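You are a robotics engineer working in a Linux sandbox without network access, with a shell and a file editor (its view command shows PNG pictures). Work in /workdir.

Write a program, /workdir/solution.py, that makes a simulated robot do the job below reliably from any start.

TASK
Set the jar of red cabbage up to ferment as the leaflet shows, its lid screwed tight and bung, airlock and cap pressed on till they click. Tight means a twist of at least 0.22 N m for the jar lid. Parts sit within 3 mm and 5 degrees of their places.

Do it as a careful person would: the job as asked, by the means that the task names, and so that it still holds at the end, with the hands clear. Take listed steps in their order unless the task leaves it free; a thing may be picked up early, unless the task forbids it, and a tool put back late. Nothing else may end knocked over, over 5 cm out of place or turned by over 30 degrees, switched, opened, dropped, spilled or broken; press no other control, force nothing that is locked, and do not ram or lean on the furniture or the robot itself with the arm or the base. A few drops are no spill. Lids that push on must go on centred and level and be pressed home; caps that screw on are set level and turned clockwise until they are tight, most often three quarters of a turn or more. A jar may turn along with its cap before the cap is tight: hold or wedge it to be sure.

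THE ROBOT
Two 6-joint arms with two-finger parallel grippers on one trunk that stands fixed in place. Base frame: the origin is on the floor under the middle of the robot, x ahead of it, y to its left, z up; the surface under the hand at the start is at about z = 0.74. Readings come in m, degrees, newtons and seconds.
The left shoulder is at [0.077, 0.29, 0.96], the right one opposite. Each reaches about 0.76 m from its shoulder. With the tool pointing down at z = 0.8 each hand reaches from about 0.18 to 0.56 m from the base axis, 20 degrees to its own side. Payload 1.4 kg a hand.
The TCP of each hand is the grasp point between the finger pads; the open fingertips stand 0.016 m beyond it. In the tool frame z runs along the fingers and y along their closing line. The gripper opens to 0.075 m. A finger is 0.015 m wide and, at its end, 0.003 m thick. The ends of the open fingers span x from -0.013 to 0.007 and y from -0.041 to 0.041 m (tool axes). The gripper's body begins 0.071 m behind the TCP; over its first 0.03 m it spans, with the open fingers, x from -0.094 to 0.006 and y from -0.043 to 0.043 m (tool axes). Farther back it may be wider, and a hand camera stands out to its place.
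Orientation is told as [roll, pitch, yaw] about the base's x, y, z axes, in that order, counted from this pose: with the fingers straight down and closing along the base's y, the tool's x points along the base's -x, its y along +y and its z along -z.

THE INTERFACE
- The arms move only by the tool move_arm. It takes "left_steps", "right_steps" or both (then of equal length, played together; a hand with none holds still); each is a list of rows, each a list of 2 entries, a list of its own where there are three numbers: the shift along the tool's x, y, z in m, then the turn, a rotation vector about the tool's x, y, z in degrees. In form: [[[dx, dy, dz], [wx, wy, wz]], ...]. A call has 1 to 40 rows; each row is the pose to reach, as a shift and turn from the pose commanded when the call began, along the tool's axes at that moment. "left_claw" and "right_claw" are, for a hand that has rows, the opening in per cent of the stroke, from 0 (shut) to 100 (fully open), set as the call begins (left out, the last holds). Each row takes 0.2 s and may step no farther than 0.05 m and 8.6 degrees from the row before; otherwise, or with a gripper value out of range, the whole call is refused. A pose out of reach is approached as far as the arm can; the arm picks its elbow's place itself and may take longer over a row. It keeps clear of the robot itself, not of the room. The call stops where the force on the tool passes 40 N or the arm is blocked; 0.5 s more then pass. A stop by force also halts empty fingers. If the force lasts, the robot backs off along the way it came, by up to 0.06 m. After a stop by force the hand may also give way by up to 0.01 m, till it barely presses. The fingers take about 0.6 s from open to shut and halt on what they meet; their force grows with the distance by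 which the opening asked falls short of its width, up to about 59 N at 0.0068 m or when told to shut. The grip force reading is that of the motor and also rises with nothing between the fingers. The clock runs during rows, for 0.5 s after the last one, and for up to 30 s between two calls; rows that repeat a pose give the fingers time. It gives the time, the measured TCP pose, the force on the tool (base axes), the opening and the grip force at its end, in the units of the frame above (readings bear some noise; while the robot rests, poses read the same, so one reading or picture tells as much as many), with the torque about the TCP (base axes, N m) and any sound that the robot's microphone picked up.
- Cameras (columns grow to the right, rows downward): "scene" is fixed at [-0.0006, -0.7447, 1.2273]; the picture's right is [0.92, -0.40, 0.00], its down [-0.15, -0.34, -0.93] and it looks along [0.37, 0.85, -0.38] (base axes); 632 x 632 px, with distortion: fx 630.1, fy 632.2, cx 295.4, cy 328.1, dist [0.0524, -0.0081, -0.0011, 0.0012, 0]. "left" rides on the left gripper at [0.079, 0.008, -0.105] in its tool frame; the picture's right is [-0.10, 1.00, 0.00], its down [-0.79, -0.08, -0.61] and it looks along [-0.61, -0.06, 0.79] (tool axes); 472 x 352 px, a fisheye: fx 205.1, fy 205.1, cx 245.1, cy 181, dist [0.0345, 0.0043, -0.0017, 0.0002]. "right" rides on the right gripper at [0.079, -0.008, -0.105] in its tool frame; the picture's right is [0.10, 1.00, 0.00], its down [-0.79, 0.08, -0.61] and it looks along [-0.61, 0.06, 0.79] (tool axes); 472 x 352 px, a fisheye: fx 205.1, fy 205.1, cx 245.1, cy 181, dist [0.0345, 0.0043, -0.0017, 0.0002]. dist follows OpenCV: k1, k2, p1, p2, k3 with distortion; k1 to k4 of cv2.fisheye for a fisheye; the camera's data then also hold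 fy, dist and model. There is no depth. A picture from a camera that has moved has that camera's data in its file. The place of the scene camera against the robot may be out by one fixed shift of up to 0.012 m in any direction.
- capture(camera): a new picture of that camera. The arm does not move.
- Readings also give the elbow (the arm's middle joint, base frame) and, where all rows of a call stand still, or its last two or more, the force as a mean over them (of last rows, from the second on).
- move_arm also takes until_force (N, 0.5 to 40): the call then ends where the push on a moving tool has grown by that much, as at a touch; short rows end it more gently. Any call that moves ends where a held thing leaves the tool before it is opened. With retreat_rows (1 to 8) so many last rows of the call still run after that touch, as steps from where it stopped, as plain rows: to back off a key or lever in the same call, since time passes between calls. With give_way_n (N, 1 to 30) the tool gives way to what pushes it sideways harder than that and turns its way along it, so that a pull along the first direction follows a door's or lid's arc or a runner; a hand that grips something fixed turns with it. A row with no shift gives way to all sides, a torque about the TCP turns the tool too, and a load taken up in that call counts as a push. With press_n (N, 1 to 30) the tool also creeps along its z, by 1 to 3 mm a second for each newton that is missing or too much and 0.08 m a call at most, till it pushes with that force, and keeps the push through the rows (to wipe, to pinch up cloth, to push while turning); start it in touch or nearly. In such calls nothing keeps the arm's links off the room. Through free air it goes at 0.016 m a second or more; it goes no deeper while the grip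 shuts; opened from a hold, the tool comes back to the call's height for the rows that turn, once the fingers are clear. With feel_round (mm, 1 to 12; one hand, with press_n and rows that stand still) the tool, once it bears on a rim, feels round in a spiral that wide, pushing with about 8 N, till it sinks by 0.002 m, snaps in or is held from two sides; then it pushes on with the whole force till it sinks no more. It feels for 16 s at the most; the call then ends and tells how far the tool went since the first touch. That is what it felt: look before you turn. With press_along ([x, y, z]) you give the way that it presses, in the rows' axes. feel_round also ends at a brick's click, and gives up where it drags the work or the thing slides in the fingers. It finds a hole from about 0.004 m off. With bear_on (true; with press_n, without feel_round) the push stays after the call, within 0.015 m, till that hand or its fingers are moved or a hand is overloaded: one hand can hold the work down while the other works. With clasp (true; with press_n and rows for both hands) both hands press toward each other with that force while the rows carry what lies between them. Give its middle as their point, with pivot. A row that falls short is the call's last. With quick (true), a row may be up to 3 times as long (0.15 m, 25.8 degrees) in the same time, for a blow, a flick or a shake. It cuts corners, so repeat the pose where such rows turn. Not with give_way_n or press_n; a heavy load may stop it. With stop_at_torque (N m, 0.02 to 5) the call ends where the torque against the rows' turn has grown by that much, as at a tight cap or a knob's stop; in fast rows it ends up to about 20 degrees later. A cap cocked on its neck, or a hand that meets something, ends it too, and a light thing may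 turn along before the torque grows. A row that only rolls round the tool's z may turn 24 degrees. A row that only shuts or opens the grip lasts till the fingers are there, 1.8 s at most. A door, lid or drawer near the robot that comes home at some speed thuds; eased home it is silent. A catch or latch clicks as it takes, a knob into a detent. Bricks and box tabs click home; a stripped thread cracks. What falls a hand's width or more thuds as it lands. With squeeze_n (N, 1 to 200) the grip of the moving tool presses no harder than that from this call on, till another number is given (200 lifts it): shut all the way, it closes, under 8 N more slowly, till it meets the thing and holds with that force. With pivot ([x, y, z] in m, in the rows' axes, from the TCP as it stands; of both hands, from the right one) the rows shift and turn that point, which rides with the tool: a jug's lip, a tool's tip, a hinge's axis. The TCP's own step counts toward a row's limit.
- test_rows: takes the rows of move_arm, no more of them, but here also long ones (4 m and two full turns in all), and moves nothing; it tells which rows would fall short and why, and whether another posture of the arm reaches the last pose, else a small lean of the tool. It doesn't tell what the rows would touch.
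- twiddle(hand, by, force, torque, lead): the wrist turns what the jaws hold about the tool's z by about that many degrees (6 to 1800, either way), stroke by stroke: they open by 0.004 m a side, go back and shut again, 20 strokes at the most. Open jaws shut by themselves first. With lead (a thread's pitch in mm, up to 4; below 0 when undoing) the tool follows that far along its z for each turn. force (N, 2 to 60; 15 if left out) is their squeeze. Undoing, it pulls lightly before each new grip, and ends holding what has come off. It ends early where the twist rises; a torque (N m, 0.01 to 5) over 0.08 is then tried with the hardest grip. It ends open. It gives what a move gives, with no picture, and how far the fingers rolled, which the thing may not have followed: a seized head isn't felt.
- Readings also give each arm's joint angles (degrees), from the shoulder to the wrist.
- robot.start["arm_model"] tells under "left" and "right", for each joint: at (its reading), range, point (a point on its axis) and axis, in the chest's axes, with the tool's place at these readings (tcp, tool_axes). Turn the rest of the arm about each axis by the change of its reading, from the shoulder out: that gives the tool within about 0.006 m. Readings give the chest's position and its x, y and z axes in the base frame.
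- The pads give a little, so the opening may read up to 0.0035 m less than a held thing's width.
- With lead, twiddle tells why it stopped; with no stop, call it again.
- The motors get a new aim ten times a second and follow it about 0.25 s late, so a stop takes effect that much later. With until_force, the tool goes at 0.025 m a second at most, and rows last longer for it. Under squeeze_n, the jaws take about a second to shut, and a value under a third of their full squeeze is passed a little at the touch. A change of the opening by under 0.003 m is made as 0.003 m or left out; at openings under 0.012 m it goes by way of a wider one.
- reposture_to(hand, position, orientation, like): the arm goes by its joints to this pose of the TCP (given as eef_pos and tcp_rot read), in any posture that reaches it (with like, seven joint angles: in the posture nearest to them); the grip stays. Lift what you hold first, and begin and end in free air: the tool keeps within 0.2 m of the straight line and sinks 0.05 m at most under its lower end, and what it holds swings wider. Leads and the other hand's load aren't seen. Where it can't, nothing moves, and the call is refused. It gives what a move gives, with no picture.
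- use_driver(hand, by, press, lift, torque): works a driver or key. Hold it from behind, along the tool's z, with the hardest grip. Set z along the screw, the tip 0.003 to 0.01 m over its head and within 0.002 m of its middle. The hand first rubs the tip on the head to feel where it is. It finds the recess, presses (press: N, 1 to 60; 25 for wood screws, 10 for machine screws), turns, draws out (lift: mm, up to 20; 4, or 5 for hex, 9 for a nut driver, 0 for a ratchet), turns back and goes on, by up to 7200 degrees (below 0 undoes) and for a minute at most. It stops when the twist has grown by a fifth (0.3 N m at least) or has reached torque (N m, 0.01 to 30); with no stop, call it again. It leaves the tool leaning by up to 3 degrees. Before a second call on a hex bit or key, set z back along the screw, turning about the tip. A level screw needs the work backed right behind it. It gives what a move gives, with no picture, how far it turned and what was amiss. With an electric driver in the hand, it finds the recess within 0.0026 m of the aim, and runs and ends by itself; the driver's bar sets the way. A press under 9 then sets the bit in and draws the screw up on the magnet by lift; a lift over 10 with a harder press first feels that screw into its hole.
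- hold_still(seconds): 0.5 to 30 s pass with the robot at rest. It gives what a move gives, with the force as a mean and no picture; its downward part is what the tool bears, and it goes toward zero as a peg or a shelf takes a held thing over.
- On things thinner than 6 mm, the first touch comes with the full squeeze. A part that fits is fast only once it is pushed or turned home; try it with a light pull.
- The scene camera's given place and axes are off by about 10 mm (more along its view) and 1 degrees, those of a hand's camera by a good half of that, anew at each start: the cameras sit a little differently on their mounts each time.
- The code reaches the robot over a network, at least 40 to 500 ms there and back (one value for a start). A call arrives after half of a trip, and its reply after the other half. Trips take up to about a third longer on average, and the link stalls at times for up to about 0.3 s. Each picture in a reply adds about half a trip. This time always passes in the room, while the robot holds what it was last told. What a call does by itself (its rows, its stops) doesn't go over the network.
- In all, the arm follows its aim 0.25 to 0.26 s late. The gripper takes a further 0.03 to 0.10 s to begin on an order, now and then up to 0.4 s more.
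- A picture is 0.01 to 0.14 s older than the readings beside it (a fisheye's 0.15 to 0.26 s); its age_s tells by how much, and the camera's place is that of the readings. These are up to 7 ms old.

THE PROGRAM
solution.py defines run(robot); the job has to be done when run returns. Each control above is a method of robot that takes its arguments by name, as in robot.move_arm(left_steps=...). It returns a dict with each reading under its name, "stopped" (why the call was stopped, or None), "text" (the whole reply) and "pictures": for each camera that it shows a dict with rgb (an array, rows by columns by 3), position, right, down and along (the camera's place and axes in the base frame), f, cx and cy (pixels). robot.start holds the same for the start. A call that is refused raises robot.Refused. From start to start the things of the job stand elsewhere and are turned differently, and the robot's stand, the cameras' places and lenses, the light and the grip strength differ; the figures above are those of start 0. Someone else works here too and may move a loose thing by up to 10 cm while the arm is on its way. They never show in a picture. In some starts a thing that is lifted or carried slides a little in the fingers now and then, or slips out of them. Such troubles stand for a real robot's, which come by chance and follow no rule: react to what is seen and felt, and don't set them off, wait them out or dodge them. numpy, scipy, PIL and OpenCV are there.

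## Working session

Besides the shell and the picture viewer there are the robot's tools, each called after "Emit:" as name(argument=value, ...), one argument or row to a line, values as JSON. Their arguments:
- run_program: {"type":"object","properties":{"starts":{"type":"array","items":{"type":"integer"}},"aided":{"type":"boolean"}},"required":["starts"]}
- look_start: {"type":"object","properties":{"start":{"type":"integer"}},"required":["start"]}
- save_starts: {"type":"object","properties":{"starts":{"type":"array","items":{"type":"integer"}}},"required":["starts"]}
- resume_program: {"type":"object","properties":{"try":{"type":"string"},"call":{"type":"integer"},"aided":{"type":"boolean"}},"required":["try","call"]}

Start 0 reads:
t: 0.0
left_eef_pos: [0.3089, 0.1253, 1.0054]
left_tcp_rot: [-0.3, 0.0, -0.2]
left_force: [-0.5, 0.1, -0.8]
left_ft_torque: [0.0, -0.01, 0.01]
left_grip_width: 0.0751
left_grasp_force: 0.0
left_joint angles: [30.7, 15.5, 0.0, 81.2, 83.2, 89.8, 30.5]
left_elbow: [0.1379, 0.2543, 1.214]
right_eef_pos: [0.2569, -0.0946, 1.0051]
right_tcp_rot: [0.5, -0.2, 0.0]
right_force: [0.2, -0.6, 0.3]
right_ft_torque: [0.0, 0.01, 0.0]
right_grip_width: 0.0751
right_grasp_force: 0.1
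right_joint angles: [40.4, 9.5, 0.0, 88.5, 81.5, 89.8, 40.4]
right_elbow: [0.1091, -0.2587, 1.2201]
chest position: [-0.0001, 0.0, 0.9599]
chest axes: [[1.0, 0.0, 0.0], [0.0, 1.0, 0.0], [0.0, 0.0, 1.0]]
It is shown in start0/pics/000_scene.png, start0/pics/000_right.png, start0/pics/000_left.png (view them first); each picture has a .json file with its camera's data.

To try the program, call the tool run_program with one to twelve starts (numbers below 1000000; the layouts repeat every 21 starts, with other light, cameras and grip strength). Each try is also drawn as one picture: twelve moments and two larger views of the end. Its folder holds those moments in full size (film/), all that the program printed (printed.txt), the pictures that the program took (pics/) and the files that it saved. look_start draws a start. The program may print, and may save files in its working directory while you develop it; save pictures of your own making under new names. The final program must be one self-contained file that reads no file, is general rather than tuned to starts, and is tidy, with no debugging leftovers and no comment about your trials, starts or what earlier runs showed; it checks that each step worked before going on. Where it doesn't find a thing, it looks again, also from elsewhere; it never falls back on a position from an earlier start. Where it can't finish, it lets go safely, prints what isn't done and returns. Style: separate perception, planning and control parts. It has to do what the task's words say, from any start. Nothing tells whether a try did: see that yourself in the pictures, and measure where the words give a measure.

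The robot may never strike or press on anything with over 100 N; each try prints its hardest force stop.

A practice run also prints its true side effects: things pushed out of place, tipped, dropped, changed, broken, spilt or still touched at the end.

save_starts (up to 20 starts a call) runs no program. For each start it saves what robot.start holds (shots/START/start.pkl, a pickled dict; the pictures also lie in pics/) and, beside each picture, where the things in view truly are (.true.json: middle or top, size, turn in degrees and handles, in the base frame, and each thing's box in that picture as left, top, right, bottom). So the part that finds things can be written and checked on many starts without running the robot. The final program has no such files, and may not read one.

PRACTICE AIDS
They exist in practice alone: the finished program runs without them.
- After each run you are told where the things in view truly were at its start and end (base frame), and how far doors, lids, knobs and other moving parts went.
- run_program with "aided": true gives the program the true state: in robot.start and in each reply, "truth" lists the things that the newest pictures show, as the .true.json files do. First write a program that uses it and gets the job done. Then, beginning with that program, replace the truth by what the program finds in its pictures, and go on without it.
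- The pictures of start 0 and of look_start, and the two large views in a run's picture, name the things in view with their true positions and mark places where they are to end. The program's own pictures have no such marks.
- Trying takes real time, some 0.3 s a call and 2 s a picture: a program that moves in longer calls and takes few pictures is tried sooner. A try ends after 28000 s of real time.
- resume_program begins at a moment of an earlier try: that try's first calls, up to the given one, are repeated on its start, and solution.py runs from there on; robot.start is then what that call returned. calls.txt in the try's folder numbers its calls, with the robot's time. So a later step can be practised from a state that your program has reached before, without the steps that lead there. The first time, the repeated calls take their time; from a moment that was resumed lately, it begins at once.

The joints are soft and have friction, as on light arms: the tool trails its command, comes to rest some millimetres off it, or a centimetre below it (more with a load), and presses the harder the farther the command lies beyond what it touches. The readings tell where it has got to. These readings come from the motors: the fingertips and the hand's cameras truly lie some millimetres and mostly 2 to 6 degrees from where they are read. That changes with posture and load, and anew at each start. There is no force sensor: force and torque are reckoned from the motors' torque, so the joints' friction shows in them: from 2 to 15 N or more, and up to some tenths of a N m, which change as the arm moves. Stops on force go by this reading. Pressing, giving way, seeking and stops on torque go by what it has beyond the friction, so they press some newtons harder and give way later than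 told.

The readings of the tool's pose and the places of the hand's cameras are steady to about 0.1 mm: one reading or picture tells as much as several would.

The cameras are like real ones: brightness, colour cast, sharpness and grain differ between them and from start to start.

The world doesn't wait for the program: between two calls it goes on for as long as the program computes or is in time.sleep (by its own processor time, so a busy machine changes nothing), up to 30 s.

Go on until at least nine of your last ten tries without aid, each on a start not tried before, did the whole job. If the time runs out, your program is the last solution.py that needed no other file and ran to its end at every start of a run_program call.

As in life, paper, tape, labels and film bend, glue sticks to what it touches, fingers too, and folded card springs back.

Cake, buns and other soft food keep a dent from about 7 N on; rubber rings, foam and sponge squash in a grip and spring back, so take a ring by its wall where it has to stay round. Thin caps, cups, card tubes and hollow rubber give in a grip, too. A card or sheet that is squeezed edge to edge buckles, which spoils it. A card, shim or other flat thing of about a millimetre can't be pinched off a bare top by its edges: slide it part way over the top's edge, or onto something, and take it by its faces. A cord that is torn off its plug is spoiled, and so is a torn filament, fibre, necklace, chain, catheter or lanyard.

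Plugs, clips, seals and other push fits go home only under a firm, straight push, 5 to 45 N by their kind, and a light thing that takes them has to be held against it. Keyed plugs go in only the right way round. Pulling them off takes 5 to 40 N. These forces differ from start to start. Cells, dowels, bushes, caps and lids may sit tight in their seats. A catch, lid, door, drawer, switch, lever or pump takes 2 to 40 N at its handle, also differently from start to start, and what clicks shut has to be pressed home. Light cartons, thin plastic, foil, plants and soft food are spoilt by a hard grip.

```bash
cd /workdir && ls -laR . | head -50 && cat start0/pics/*.json
```

```text
.:
total 16
drwxr-xr-x  4 agent agent 4096 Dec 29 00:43 .
drwxr-xr-x 22 root  root  4096 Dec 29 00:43 ..
drwxr-xr-x  2 agent agent 4096 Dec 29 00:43 pics
drwxr-xr-x  3 agent agent 4096 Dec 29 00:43 start0

./pics:
total 8
drwxr-xr-x 2 agent agent 4096 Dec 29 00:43 .
drwxr-xr-x 4 agent agent 4096 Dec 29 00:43 ..

./start0:
total 12
drwxr-xr-x 3 agent agent 4096 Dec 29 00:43 .
drwxr-xr-x 4 agent agent 4096 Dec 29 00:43 ..
drwxr-xr-x 2 agent agent 4096 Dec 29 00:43 pics

./start0/pics:
total 984
drwxr-xr-x 2 agent agent   4096 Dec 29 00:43 .
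drwxr-xr-x 3 agent agent   4096 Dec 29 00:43 ..
-rw-r--r-- 1 agent agent    274 Jan  1  1970 000_left.json
-rw-r--r-- 1 agent agent 202757 Jan  1  1970 000_left.png
-rw-r--r-- 1 agent agent    275 Jan  1  1970 000_right.json
-rw-r--r-- 1 agent agent 208828 Jan  1  1970 000_right.png
-rw-r--r-- 1 agent agent    276 Jan  1  1970 000_scene.json
-rw-r--r-- 1 agent agent 570226 Jan  1  1970 000_scene.png
{"position": [0.2304, 0.1338, 1.1115], "right": [0.1018, 0.9948, -0.004], "down": [0.7871, -0.0781, 0.6118], "along": [0.6084, -0.0654, -0.7909], "f": 205.1, "cx": 245.1, "cy": 181.0, "fy": 205.1, "dist": [0.0345, 0.0043, -0.0017, 0.0002], "model": "fisheye", "age_s": 0.17}{"position": [0.1773, -0.1014, 1.1095], "right": [-0.0953, 0.9954, 0.0082], "down": [0.7854, 0.0701, 0.6149], "along": [0.6116, 0.0651, -0.7886], "f": 205.1, "cx": 245.1, "cy": 181.0, "fy": 205.1, "dist": [0.0345, 0.0043, -0.0017, 0.0002], "model": "fisheye", "age_s": 0.174}{"position": [-0.0006, -0.7447, 1.2273], "right": [0.915, -0.4034, 0.0], "down": [-0.1512, -0.3431, -0.927], "along": [0.3739, 0.8483, -0.375], "f": 630.1, "cx": 295.4, "cy": 328.1, "fy": 632.2, "dist": [0.0524, -0.0081, -0.0011, 0.0012, 0], "model": "radial", "age_s": 0.047}
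```

View /workdir/start0/pics/000_scene.png

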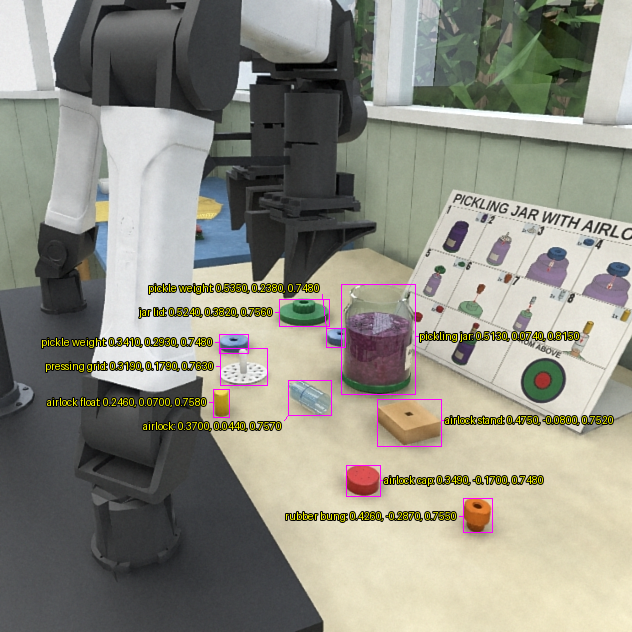

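View /workdir/start0/pics/000_right.png

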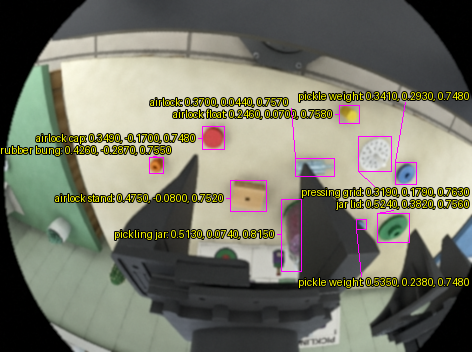

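View /workdir/start0/pics/000_left.png

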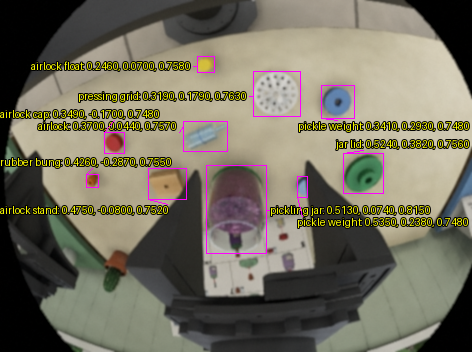

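Emit:
save_starts(
  starts=[0,1,2,3,4,5,6,7,8,9,10,11,12,13,14,15,16,17,18,19],
)

```text
shots/0: start.pkl, pics/000_scene.true.json, pics/000_right.true.json, pics/000_left.true.json
shots/1: start.pkl, pics/000_scene.true.json, pics/000_right.true.json, pics/000_left.true.json
shots/2: start.pkl, pics/000_scene.true.json, pics/000_right.true.json, pics/000_left.true.json
shots/3: start.pkl, pics/000_scene.true.json, pics/000_right.true.json, pics/000_left.true.json
shots/4: start.pkl, pics/000_scene.true.json, pics/000_right.true.json, pics/000_left.true.json
shots/5: start.pkl, pics/000_scene.true.json, pics/000_right.true.json, pics/000_left.true.json
shots/6: start.pkl, pics/000_scene.true.json, pics/000_right.true.json, pics/000_left.true.json
shots/7: start.pkl, pics/000_scene.true.json, pics/000_right.true.json, pics/000_left.true.json
shots/8: start.pkl, pics/000_scene.true.json, pics/000_right.true.json, pics/000_left.true.json
shots/9: start.pkl, pics/000_scene.true.json, pics/000_right.true.json, pics/000_left.true.json
shots/10: start.pkl, pics/000_scene.true.json, pics/000_right.true.json, pics/000_left.true.json
shots/11: start.pkl, pics/000_scene.true.json, pics/000_right.true.json, pics/000_left.true.json
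shots/12: start.pkl, pics/000_scene.true.json, pics/000_right.true.json, pics/000_left.true.json
shots/13: start.pkl, pics/000_scene.true.json, pics/000_right.true.json, pics/000_left.true.json
shots/14: start.pkl, pics/000_scene.true.json, pics/000_right.true.json, pics/000_left.true.json
shots/15: start.pkl, pics/000_scene.true.json, pics/000_right.true.json, pics/000_left.true.json
shots/16: start.pkl, pics/000_scene.true.json, pics/000_right.true.json, pics/000_left.true.json
shots/17: start.pkl, pics/000_scene.true.json, pics/000_right.true.json, pics/000_left.true.json
shots/18: start.pkl, pics/000_scene.true.json, pics/000_right.true.json, pics/000_left.true.json
shots/19: start.pkl, pics/000_scene.true.json, pics/000_right.true.json, pics/000_left.true.json
```

```bash
cd /workdir && ls -R shots | head -30; cat shots/0/pics/*scene*.true.json; nproc; free -g; python3 -V; pip list 2>/dev/null
```

```text
shots:
0
1
10
11
12
13
14
15
16
17
18
19
2
3
4
5
6
7
8
9

shots/0:
pics
start.pkl

shots/0/pics:
000_left.json
000_left.png
000_left.true.json
{"time_s": 0.0, "things": [{"name": "pickling jar", "centre": [0.513, 0.074, 0.815], "size": [0.113, 0.113, 0.15], "yaw": 56.0, "tilt": 0, "foot_top_z": [0.74, 0.89], "box": [341, 284, 415, 394]}, {"name": "pressing grid", "centre": [0.319, 0.179, 0.763], "size": [0.08, 0.08, 0.046], "yaw": -15.0, "tilt": 0, "foot_top_z": [0.74, 0.786], "box": [220, 348, 267, 385]}, {"name": "pickle weight", "centre": [0.341, 0.293, 0.748], "size": [0.054, 0.054, 0.016], "yaw": 13.0, "tilt": 0, "foot_top_z": [0.74, 0.756], "box": [219, 334, 248, 353]}, {"name": "pickle weight", "centre": [0.535, 0.238, 0.748], "size": [0.054, 0.054, 0.016], "yaw": 48.0, "tilt": 0, "foot_top_z": [0.74, 0.756], "box": [326, 328, 345, 347]}, {"name": "airlock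 float", "centre": [0.246, 0.07, 0.758], "size": [0.022, 0.022, 0.036], "yaw": -41.0, "tilt": 0, "foot_top_z": [0.74, 0.776], "box": [213, 389, 229, 417]}, {"name": "jar lid", "centre": [0.524, 0.382, 0.756], "size": [0.104, 0.104, 0.033], "yaw": 165.0, "tilt": 0, "foot_top_z": [0.74, 0.773], "box": [279, 299, 329, 326]}, {"name": "rubber bung", "centre": [0.426, -0.287, 0.755], "size": [0.028, 0.028, 0.03], "yaw": -81.0, "tilt": 0, "foot_top_z": [0.74, 0.77], "box": [463, 498, 492, 532]}, {"name": "airlock", "centre": [0.37, 0.044, 0.757], "size": [0.034, 0.034, 0.08], "yaw": -75.0, "tilt": 90, "foot_top_z": [0.74, 0.774], "box": [288, 380, 331, 415]}, {"name": "airlock cap", "centre": [0.349, -0.17, 0.748], "size": [0.042, 0.042, 0.016], "yaw": -6.0, "tilt": 0, "foot_top_z": [0.74, 0.756], "box": [346, 465, 380, 496]}, {"name": "airlock stand", "centre": [0.475, -0.08, 0.752], "size": [0.07, 0.06, 0.024], "yaw": -90.0, "tilt": 0, "foot_top_z": [0.74, 0.764], "box": [377, 399, 441, 446]}]}2
               total        used        free      shared  buff/cache   available
Mem:               3           0           3           0           0           3
Swap:              0           0           0
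Python 3.13.15
```

```bash
cd /workdir && python3 -c "
import pickle, numpy as np
s=pickle.load(open('shots/0/start.pkl','rb'))
for k,v in s.items():
    if k=='pictures':
        for c,p in v.items():
            print(c,{a:(b if a!='rgb' else b.shape) for a,b in p.items()})
    else: print(k,':',v)
import cv2, scipy; print(cv2.__version__, scipy.__version__, np.__version__)
"
python3 -c "
from PIL import Image
ims=[Image.open(f'/workdir/shots/{i}/pics/000_scene.png') for i in range(20)]
print([i.size for i in ims])
for k in range(0,20,6):
    W=Image.new('RGB',(1920,1280))
    for j,im in enumerate(ims[k:k+6]):
        W.paste(im.resize((640,640)),((j%3)*640,(j//3)*640))
    W.save(f'/tmp/m{k}.png')
"
```

```text
stopped : None
text : t: 0.0
left_eef_pos: [0.3089, 0.1253, 1.0054]
left_tcp_rot: [-0.3, 0.0, -0.2]
left_force: [-0.5, 0.1, -0.8]
left_ft_torque: [0.0, -0.01, 0.01]
left_grip_width: 0.0751
left_grasp_force: 0.0
left_joint angles: [30.7, 15.5, 0.0, 81.2, 83.2, 89.8, 30.5]
left_elbow: [0.1379, 0.2543, 1.214]
right_eef_pos: [0.2569, -0.0946, 1.0051]
right_tcp_rot: [0.5, -0.2, 0.0]
right_force: [0.2, -0.6, 0.3]
right_ft_torque: [0.0, 0.01, 0.0]
right_grip_width: 0.0751
right_grasp_force: 0.1
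right_joint angles: [40.4, 9.5, 0.0, 88.5, 81.5, 89.8, 40.4]
right_elbow: [0.1091, -0.2587, 1.2201]
chest position: [-0.0001, 0.0, 0.9599]
chest axes: [[1.0, 0.0, 0.0], [0.0, 1.0, 0.0], [0.0, 0.0, 1.0]]
t : 0.0
left_eef_pos : [0.3089, 0.1253, 1.0054]
left_tcp_rot : [-0.3, 0.0, -0.2]
left_force : [-0.5, 0.1, -0.8]
left_ft_torque : [0.0, -0.01, 0.01]
left_grip_width : 0.0751
left_grasp_force : 0.0
left_joint angles : [30.7, 15.5, 0.0, 81.2, 83.2, 89.8, 30.5]
left_elbow : [0.1379, 0.2543, 1.214]
right_eef_pos : [0.2569, -0.0946, 1.0051]
right_tcp_rot : [0.5, -0.2, 0.0]
right_force : [0.2, -0.6, 0.3]
right_ft_torque : [0.0, 0.01, 0.0]
right_grip_width : 0.0751
right_grasp_force : 0.1
right_joint angles : [40.4, 9.5, 0.0, 88.5, 81.5, 89.8, 40.4]
right_elbow : [0.1091, -0.2587, 1.2201]
chest position : [-0.0001, 0.0, 0.9599]
chest axes : [[1.0, 0.0, 0.0], [0.0, 1.0, 0.0], [0.0, 0.0, 1.0]]
scene {'position': array([-6.0000e-04, -7.4470e-01,  1.2273e+00]), 'right': array([ 0.915 , -0.4034,  0.    ]), 'down': array([-0.1512, -0.3431, -0.927 ]), 'along': array([ 0.3739,  0.8483, -0.375 ]), 'f': 630.1, 'cx': 295.4, 'cy': 328.1, 'fy': 632.2, 'dist': array([ 0.0524, -0.0081, -0.0011,  0.0012,  0.    ]), 'model': 'radial', 'age_s': 0.047, 'rgb': (632, 632, 3)}
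right {'position': array([ 0.1773, -0.1014,  1.1095]), 'right': array([-0.0953,  0.9954,  0.0082]), 'down': array([0.7854, 0.0701, 0.6149]), 'along': array([ 0.6116,  0.0651, -0.7886]), 'f': 205.1, 'cx': 245.1, 'cy': 181.0, 'fy': 205.1, 'dist': array([ 0.0345,  0.0043, -0.0017,  0.0002]), 'model': 'fisheye', 'age_s': 0.174, 'rgb': (352, 472, 3)}
left {'position': array([0.2304, 0.1338, 1.1115]), 'right': array([ 0.1018,  0.9948, -0.004 ]), 'down': array([ 0.7871, -0.0781,  0.6118]), 'along': array([ 0.6084, -0.0654, -0.7909]), 'f': 205.1, 'cx': 245.1, 'cy': 181.0, 'fy': 205.1, 'dist': array([ 0.0345,  0.0043, -0.0017,  0.0002]), 'model': 'fisheye', 'age_s': 0.17, 'rgb': (352, 472, 3)}
arm_model : {'left': {'at': [30.68, 15.47, 0.0, 81.16, 83.25, 89.75, 30.52], 'range': [[-148.0, 173.0], [-88.0, 118.0], [0.0, 0.0], [2.0, 175.0], [-88.0, 88.0], [2.0, 178.0], [-118.0, 118.0]], 'point': [[0.06, 0.3, -0.0409], [0.0772, 0.2898, 0.0], [0.0772, 0.2898, 0.0], [0.1378, 0.2538, 0.2544], [0.353, 0.1261, 0.2857], [0.3871, 0.1059, 0.2118], [0.3532, 0.1259, 0.1764]], 'axis': [[0.0, 0.0, -1.0], [0.5102, 0.8601, 0.0], [0.0, 0.0, 0.0], [0.5102, 0.8601, 0.0], [0.5102, 0.8601, 0.0], [0.8601, -0.5102, 0.0021], [0.0004, 0.0048, 1.0]], 'slides': [False, False, False, False, False, False, False], 'tcp': [0.3091, 0.1254, 0.0454], 'tool_axes': [[-1.0, 0.0027, 0.0004], [0.0027, 1.0, -0.0048], [-0.0004, -0.0048, -1.0]]}, 'right': {'at': [40.35, 9.54, 0.0, 88.49, 81.55, 89.77, 40.37], 'range': [[-148.0, 173.0], [-88.0, 118.0], [0.0, 0.0], [2.0, 175.0], [-88.0, 88.0], [2.0, 178.0], [-118.0, 118.0]], 'point': [[0.06, -0.3, -0.0409], [0.0752, -0.287, 0.0], [0.0752, -0.287, 0.0], [0.1086, -0.2587, 0.2604], [0.2998, -0.0962, 0.2856], [0.3304, -0.0703, 0.2119], [0.3004, -0.0956, 0.1763]], 'axis': [[0.0, 0.0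, 1.0], [-0.6475, 0.7621, 0.0], [0.0, 0.0, 0.0], [-0.6475, 0.7621, 0.0], [-0.6475, 0.7621, 0.0], [-0.7621, -0.6474, -0.0075], [0.0031, 0.0079, -1.0]], 'slides': [False, False, False, False, False, False, False], 'tcp': [0.2568, -0.0945, 0.0451], 'tool_axes': [[-1.0, 0.0003, -0.0031], [0.0003, 1.0, 0.0079], [0.0031, 0.0079, -1.0]]}}
4.12.0 1.16.1 2.3.5
[(632, 632), (632, 632), (632, 632), (632, 632), (632, 632), (632, 632), (632, 632), (632, 632), (632, 632), (632, 632), (632, 632), (632, 632), (632, 632), (632, 632), (632, 632), (632, 632), (632, 632), (632, 632), (632, 632), (632, 632)]
```

View /tmp/m0.png

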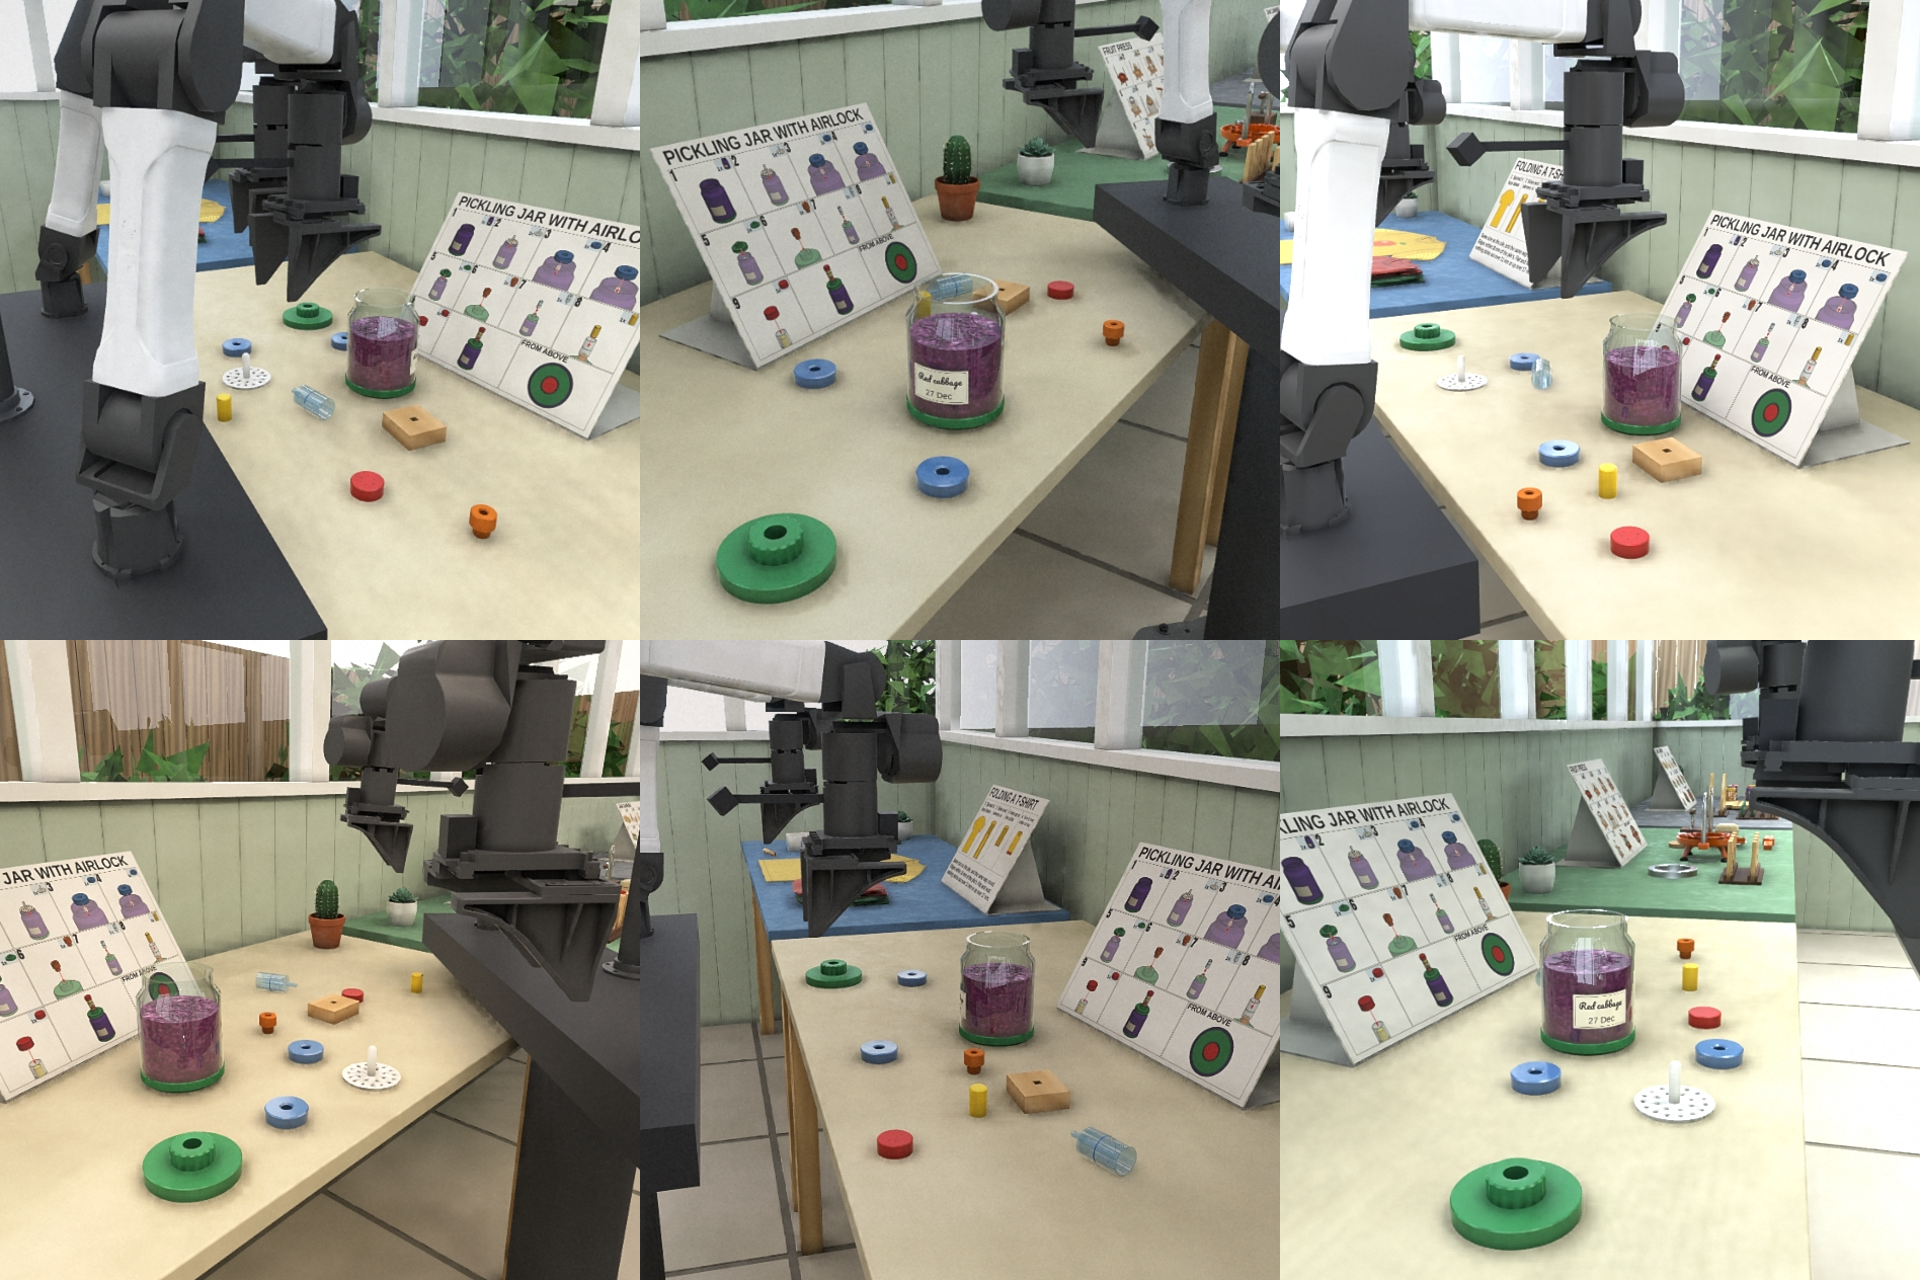

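View /tmp/m6.png

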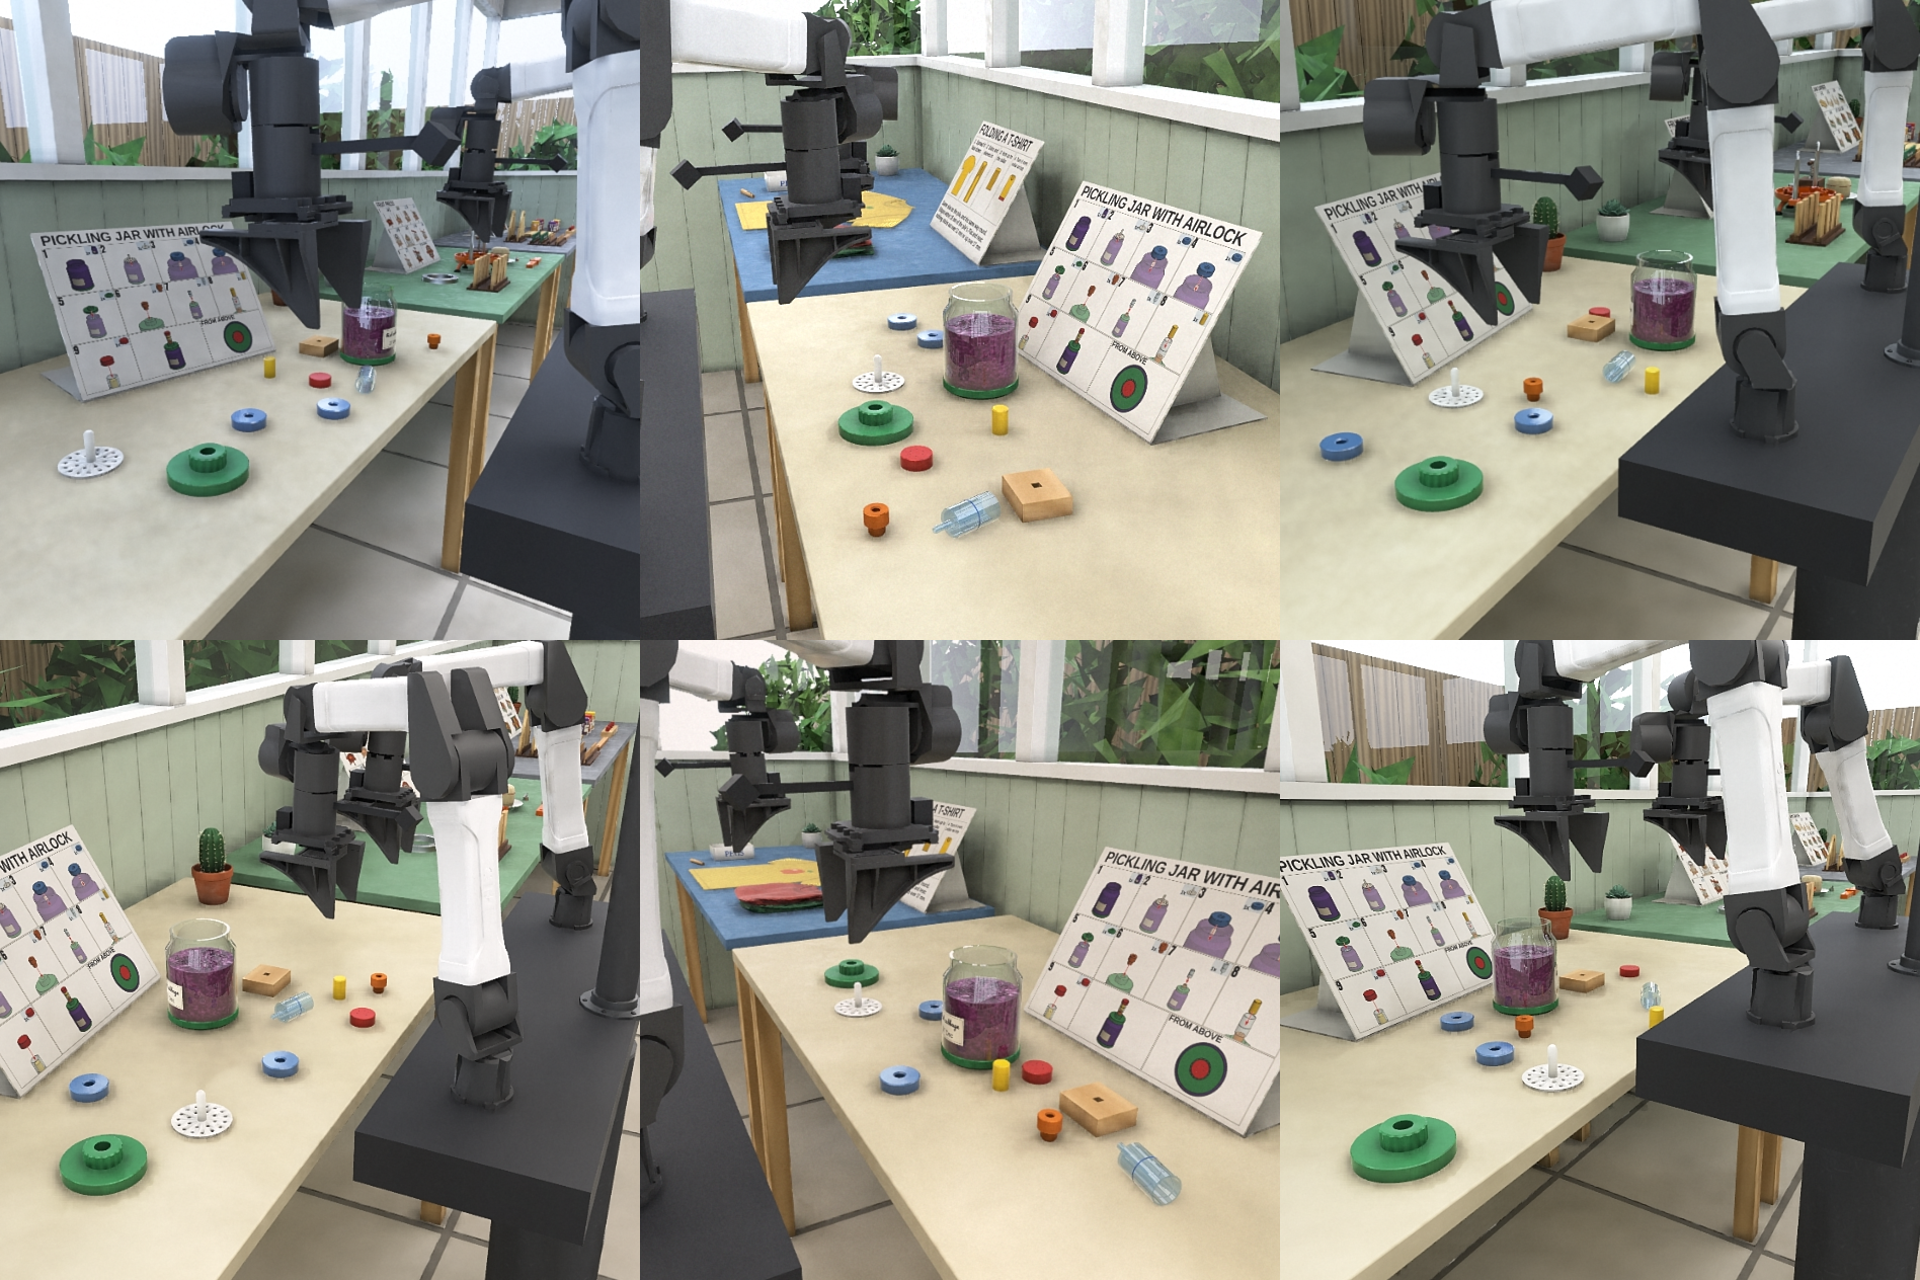

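View /tmp/m12.png

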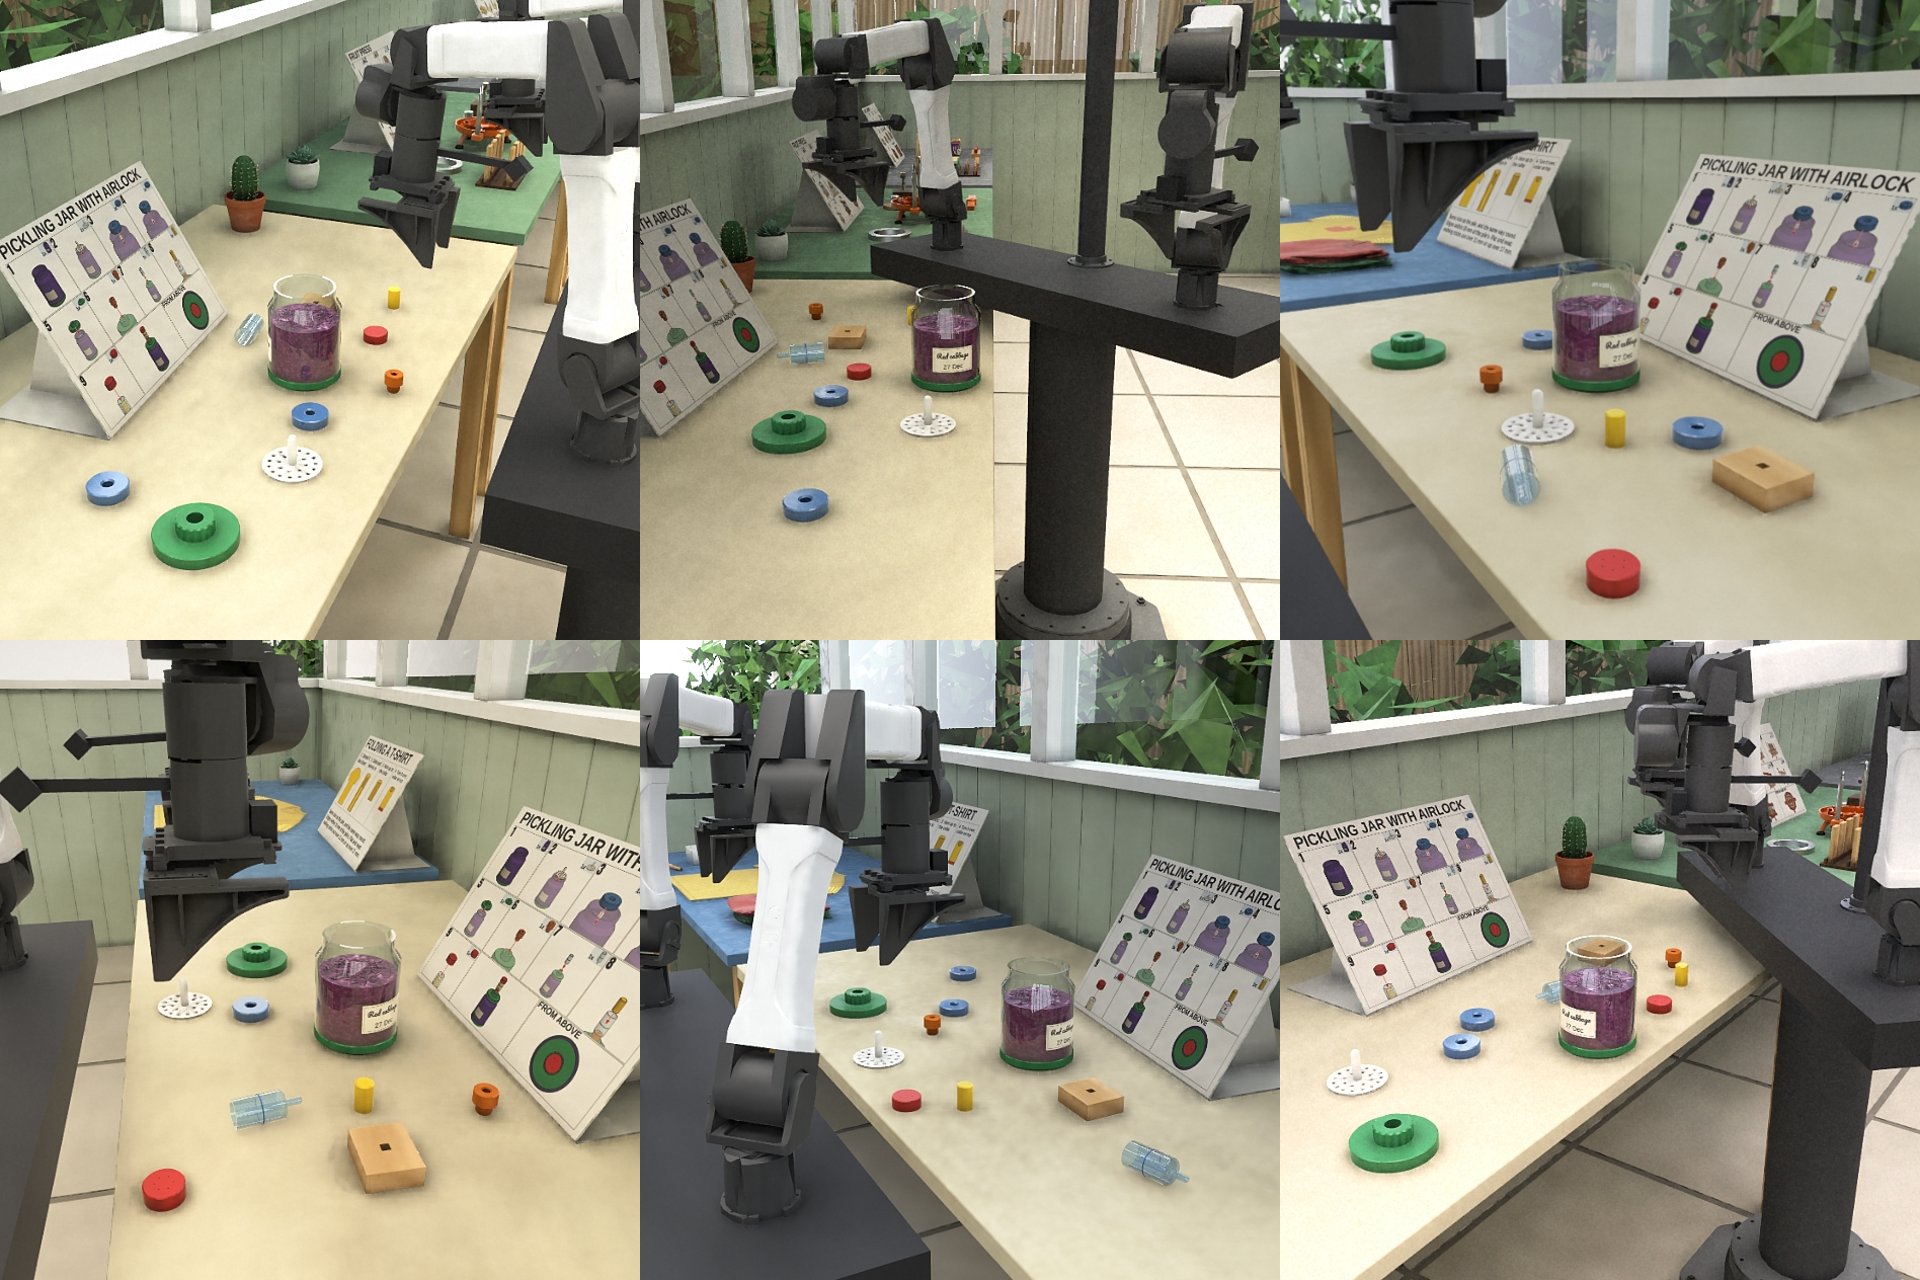

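Emit:
save_starts(
  starts=[20,21,22,23,24,25,26,27,28,29,30,31,32,33,34,35,36,37,38,39],
)

```text
shots/20: start.pkl, pics/000_scene.true.json, pics/000_right.true.json, pics/000_left.true.json
shots/21: start.pkl, pics/000_scene.true.json, pics/000_right.true.json, pics/000_left.true.json
shots/22: start.pkl, pics/000_scene.true.json, pics/000_right.true.json, pics/000_left.true.json
shots/23: start.pkl, pics/000_scene.true.json, pics/000_right.true.json, pics/000_left.true.json
shots/24: start.pkl, pics/000_scene.true.json, pics/000_right.true.json, pics/000_left.true.json
shots/25: start.pkl, pics/000_scene.true.json, pics/000_right.true.json, pics/000_left.true.json
shots/26: start.pkl, pics/000_scene.true.json, pics/000_right.true.json, pics/000_left.true.json
shots/27: start.pkl, pics/000_scene.true.json, pics/000_right.true.json, pics/000_left.true.json
shots/28: start.pkl, pics/000_scene.true.json, pics/000_right.true.json, pics/000_left.true.json
shots/29: start.pkl, pics/000_scene.true.json, pics/000_right.true.json, pics/000_left.true.json
shots/30: start.pkl, pics/000_scene.true.json, pics/000_right.true.json, pics/000_left.true.json
shots/31: start.pkl, pics/000_scene.true.json, pics/000_right.true.json, pics/000_left.true.json
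shots/32: start.pkl, pics/000_scene.true.json, pics/000_right.true.json, pics/000_left.true.json
shots/33: start.pkl, pics/000_scene.true.json, pics/000_right.true.json, pics/000_left.true.json
shots/34: start.pkl, pics/000_scene.true.json, pics/000_right.true.json, pics/000_left.true.json
shots/35: start.pkl, pics/000_scene.true.json, pics/000_right.true.json, pics/000_left.true.json
shots/36: start.pkl, pics/000_scene.true.json, pics/000_right.true.json, pics/000_left.true.json
shots/37: start.pkl, pics/000_scene.true.json, pics/000_right.true.json, pics/000_left.true.json
shots/38: start.pkl, pics/000_scene.true.json, pics/000_right.true.json, pics/000_left.true.json
shots/39: start.pkl, pics/000_scene.true.json, pics/000_right.true.json, pics/000_left.true.json
```

```bash
cd /workdir && mkdir -p dev && cat > dev/leaf.py <<'E'
import cv2, numpy as np, pickle
def load(i):
    s=pickle.load(open(f'shots/{i}/start.pkl','rb')); p=s['pictures']['scene']
    K=np.array([[p['f'],0,p['cx']],[0,p['fy'],p['cy']],[0,0,1]])
    im=cv2.resize(p['rgb'],None,fx=3,fy=3,interpolation=cv2.INTER_LANCZOS4)
    K3=K.copy();K3[:2]*=3;K3[0,2]+=1;K3[1,2]+=1
    return cv2.undistort(im,K3,p['dist'])
ref=load(1)
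cv2.imwrite('/tmp/ref.png',ref[250:1150,0:1000,::-1])
E
python3 dev/leaf.py; python3 - <<'E'
import json,pickle
for i in range(40):
    s=pickle.load(open(f'/workdir/shots/{i}/start.pkl','rb'))
    T={}
    allt=[]
    for c in ['scene','left','right']:
        for t in json.load(open(f'/workdir/shots/{i}/pics/000_{c}.true.json'))['things']:
            k=(t['name'],tuple(t['centre']))
            if k not in T: T[k]=t
    def f(n): return ' '.join('(%.2f,%.2f)'%tuple(t['centre'][:2]) for k,t in T.items() if k[0]==n)
    al=[t for k,t in T.items() if k[0]=='airlock']; st=[t for k,t in T.items() if k[0]=='airlock stand']
    if i<23: print(i,'jar',f('pickling jar'),'grid',f('pressing grid'),'w',f('pickle weight'),'lid',f('jar lid'),'bung',f('rubber bung'),'air',f('airlock'),al[0]['yaw'] if al else '','st',f('airlock stand'),st[0]['yaw'],'fl',f('airlock float'),'cap',f('airlock cap'), st[0]['foot_top_z'])
    if i in(0,1,21,22): print(s['left_eef_pos'],s['right_eef_pos'],s['left_tcp_rot'],s['right_tcp_rot'],s['chest position'], s['pictures']['scene']['position'])
print({k[0]:t['size'] for k,t in T.items()})
E
```

```text
0 jar (0.51,0.07) grid (0.32,0.18) w (0.34,0.29) (0.54,0.24) lid (0.52,0.38) bung (0.43,-0.29) air (0.37,0.04) -75.0 st (0.47,-0.08) -90.0 fl (0.25,0.07) cap (0.35,-0.17) [0.74, 0.764]
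[0.3089, 0.1253, 1.0054] [0.2569, -0.0946, 1.0051] [-0.3, 0.0, -0.2] [0.5, -0.2, 0.0] [-0.0001, 0.0, 0.9599] [-6.0000e-04 -7.4470e-01  1.2273e+00]
1 jar (0.52,0.08) grid (0.46,-0.08) w (0.68,-0.02) (0.56,0.23) lid (0.73,0.32) bung (0.27,-0.05) air (0.46,-0.25) -158.0 st (0.39,-0.22) -135.0 fl (0.51,-0.19) cap (0.28,-0.23) [0.74, 0.764]
[0.2787, 0.4364, 1.0033] [0.2917, -0.1639, 1.0052] [0.4, -0.1, 0.2] [0.4, -0.3, 0.1] [-0.0, 0.0, 0.9601] [0.7122 0.9313 1.2389]
2 jar (0.58,0.02) grid (0.40,0.29) w (0.41,-0.05) (0.53,0.33) lid (0.42,0.54) bung (0.32,-0.18) air (0.51,0.23) 66.0 st (0.53,-0.13) -90.0 fl (0.42,-0.17) cap (0.38,-0.29) [0.74, 0.764]
3 jar (0.62,0.07) grid (0.36,0.09) w (0.44,0.02) (0.48,0.20) lid (0.58,0.30) bung (0.50,-0.07) air (0.48,-0.28) -25.0 st (0.39,-0.14) -135.0 fl (0.21,-0.26) cap (0.34,-0.22) [0.74, 0.764]
4 jar (0.60,0.01) grid (0.65,0.19) w (0.41,-0.04) (0.53,0.29) lid (0.40,0.34) bung (0.52,-0.13) air (0.58,-0.39) -68.0 st (0.57,-0.23) -90.0 fl (0.49,-0.25) cap (0.37,-0.32) [0.74, 0.764]
5 jar (0.55,0.07) grid (0.43,0.22) w (0.58,0.21) (0.40,0.10) lid (0.53,0.43) bung (0.48,-0.32) air (0.63,-0.09) -40.0 st (0.57,-0.13) -90.0 fl (0.46,-0.15) cap (0.42,-0.02) [0.74, 0.764]
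6 jar (0.52,-0.19) grid (0.65,0.40) w (0.45,0.09) (0.54,0.20) lid (0.50,0.34) bung (0.42,-0.33) air (0.45,-0.04) 110.0 st (0.62,-0.18) -90.0 fl (0.63,0.00) cap (0.53,-0.01) [0.74, 0.764]
7 jar (0.57,0.17) grid (0.42,0.22) w (0.52,0.47) (0.55,0.37) lid (0.39,0.07) bung (0.34,-0.19) air (0.43,-0.21) 23.0 st (0.53,-0.18) -90.0 fl (0.55,0.01) cap (0.42,-0.05) [0.74, 0.764]
8 jar (0.40,-0.21) grid (0.56,0.17) w (0.41,0.20) (0.59,0.38) lid (0.42,0.40) bung (0.46,0.12) air (0.39,-0.01) -84.0 st (0.53,-0.18) -90.0 fl (0.32,0.01) cap (0.56,-0.27) [0.74, 0.764]
9 jar (0.57,0.06) grid (0.41,0.33) w (0.59,0.34) (0.38,0.17) lid (0.47,0.47) bung (0.34,-0.14) air (0.44,0.01) -108.0 st (0.53,-0.08) -90.0 fl (0.39,-0.09) cap (0.33,-0.03) [0.74, 0.764]
10 jar (0.54,-0.02) grid (0.43,0.22) w (0.39,-0.06) (0.54,0.14) lid (0.47,0.36) bung (0.50,-0.24) air (0.54,-0.34) -98.0 st (0.57,-0.23) -90.0 fl (0.51,-0.12) cap (0.57,-0.12) [0.74, 0.764]
11 jar (0.54,0.13) grid (0.33,0.35) w (0.57,0.26) (0.43,0.34) lid (0.35,0.57) bung (0.45,0.24) air (0.35,0.02) -63.0 st (0.53,-0.03) -90.0 fl (0.30,0.11) cap (0.49,-0.15) [0.74, 0.764]Traceback (most recent call last):
  File "<stdin>", line 12, in <module>
IndexError: list index out of range
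```

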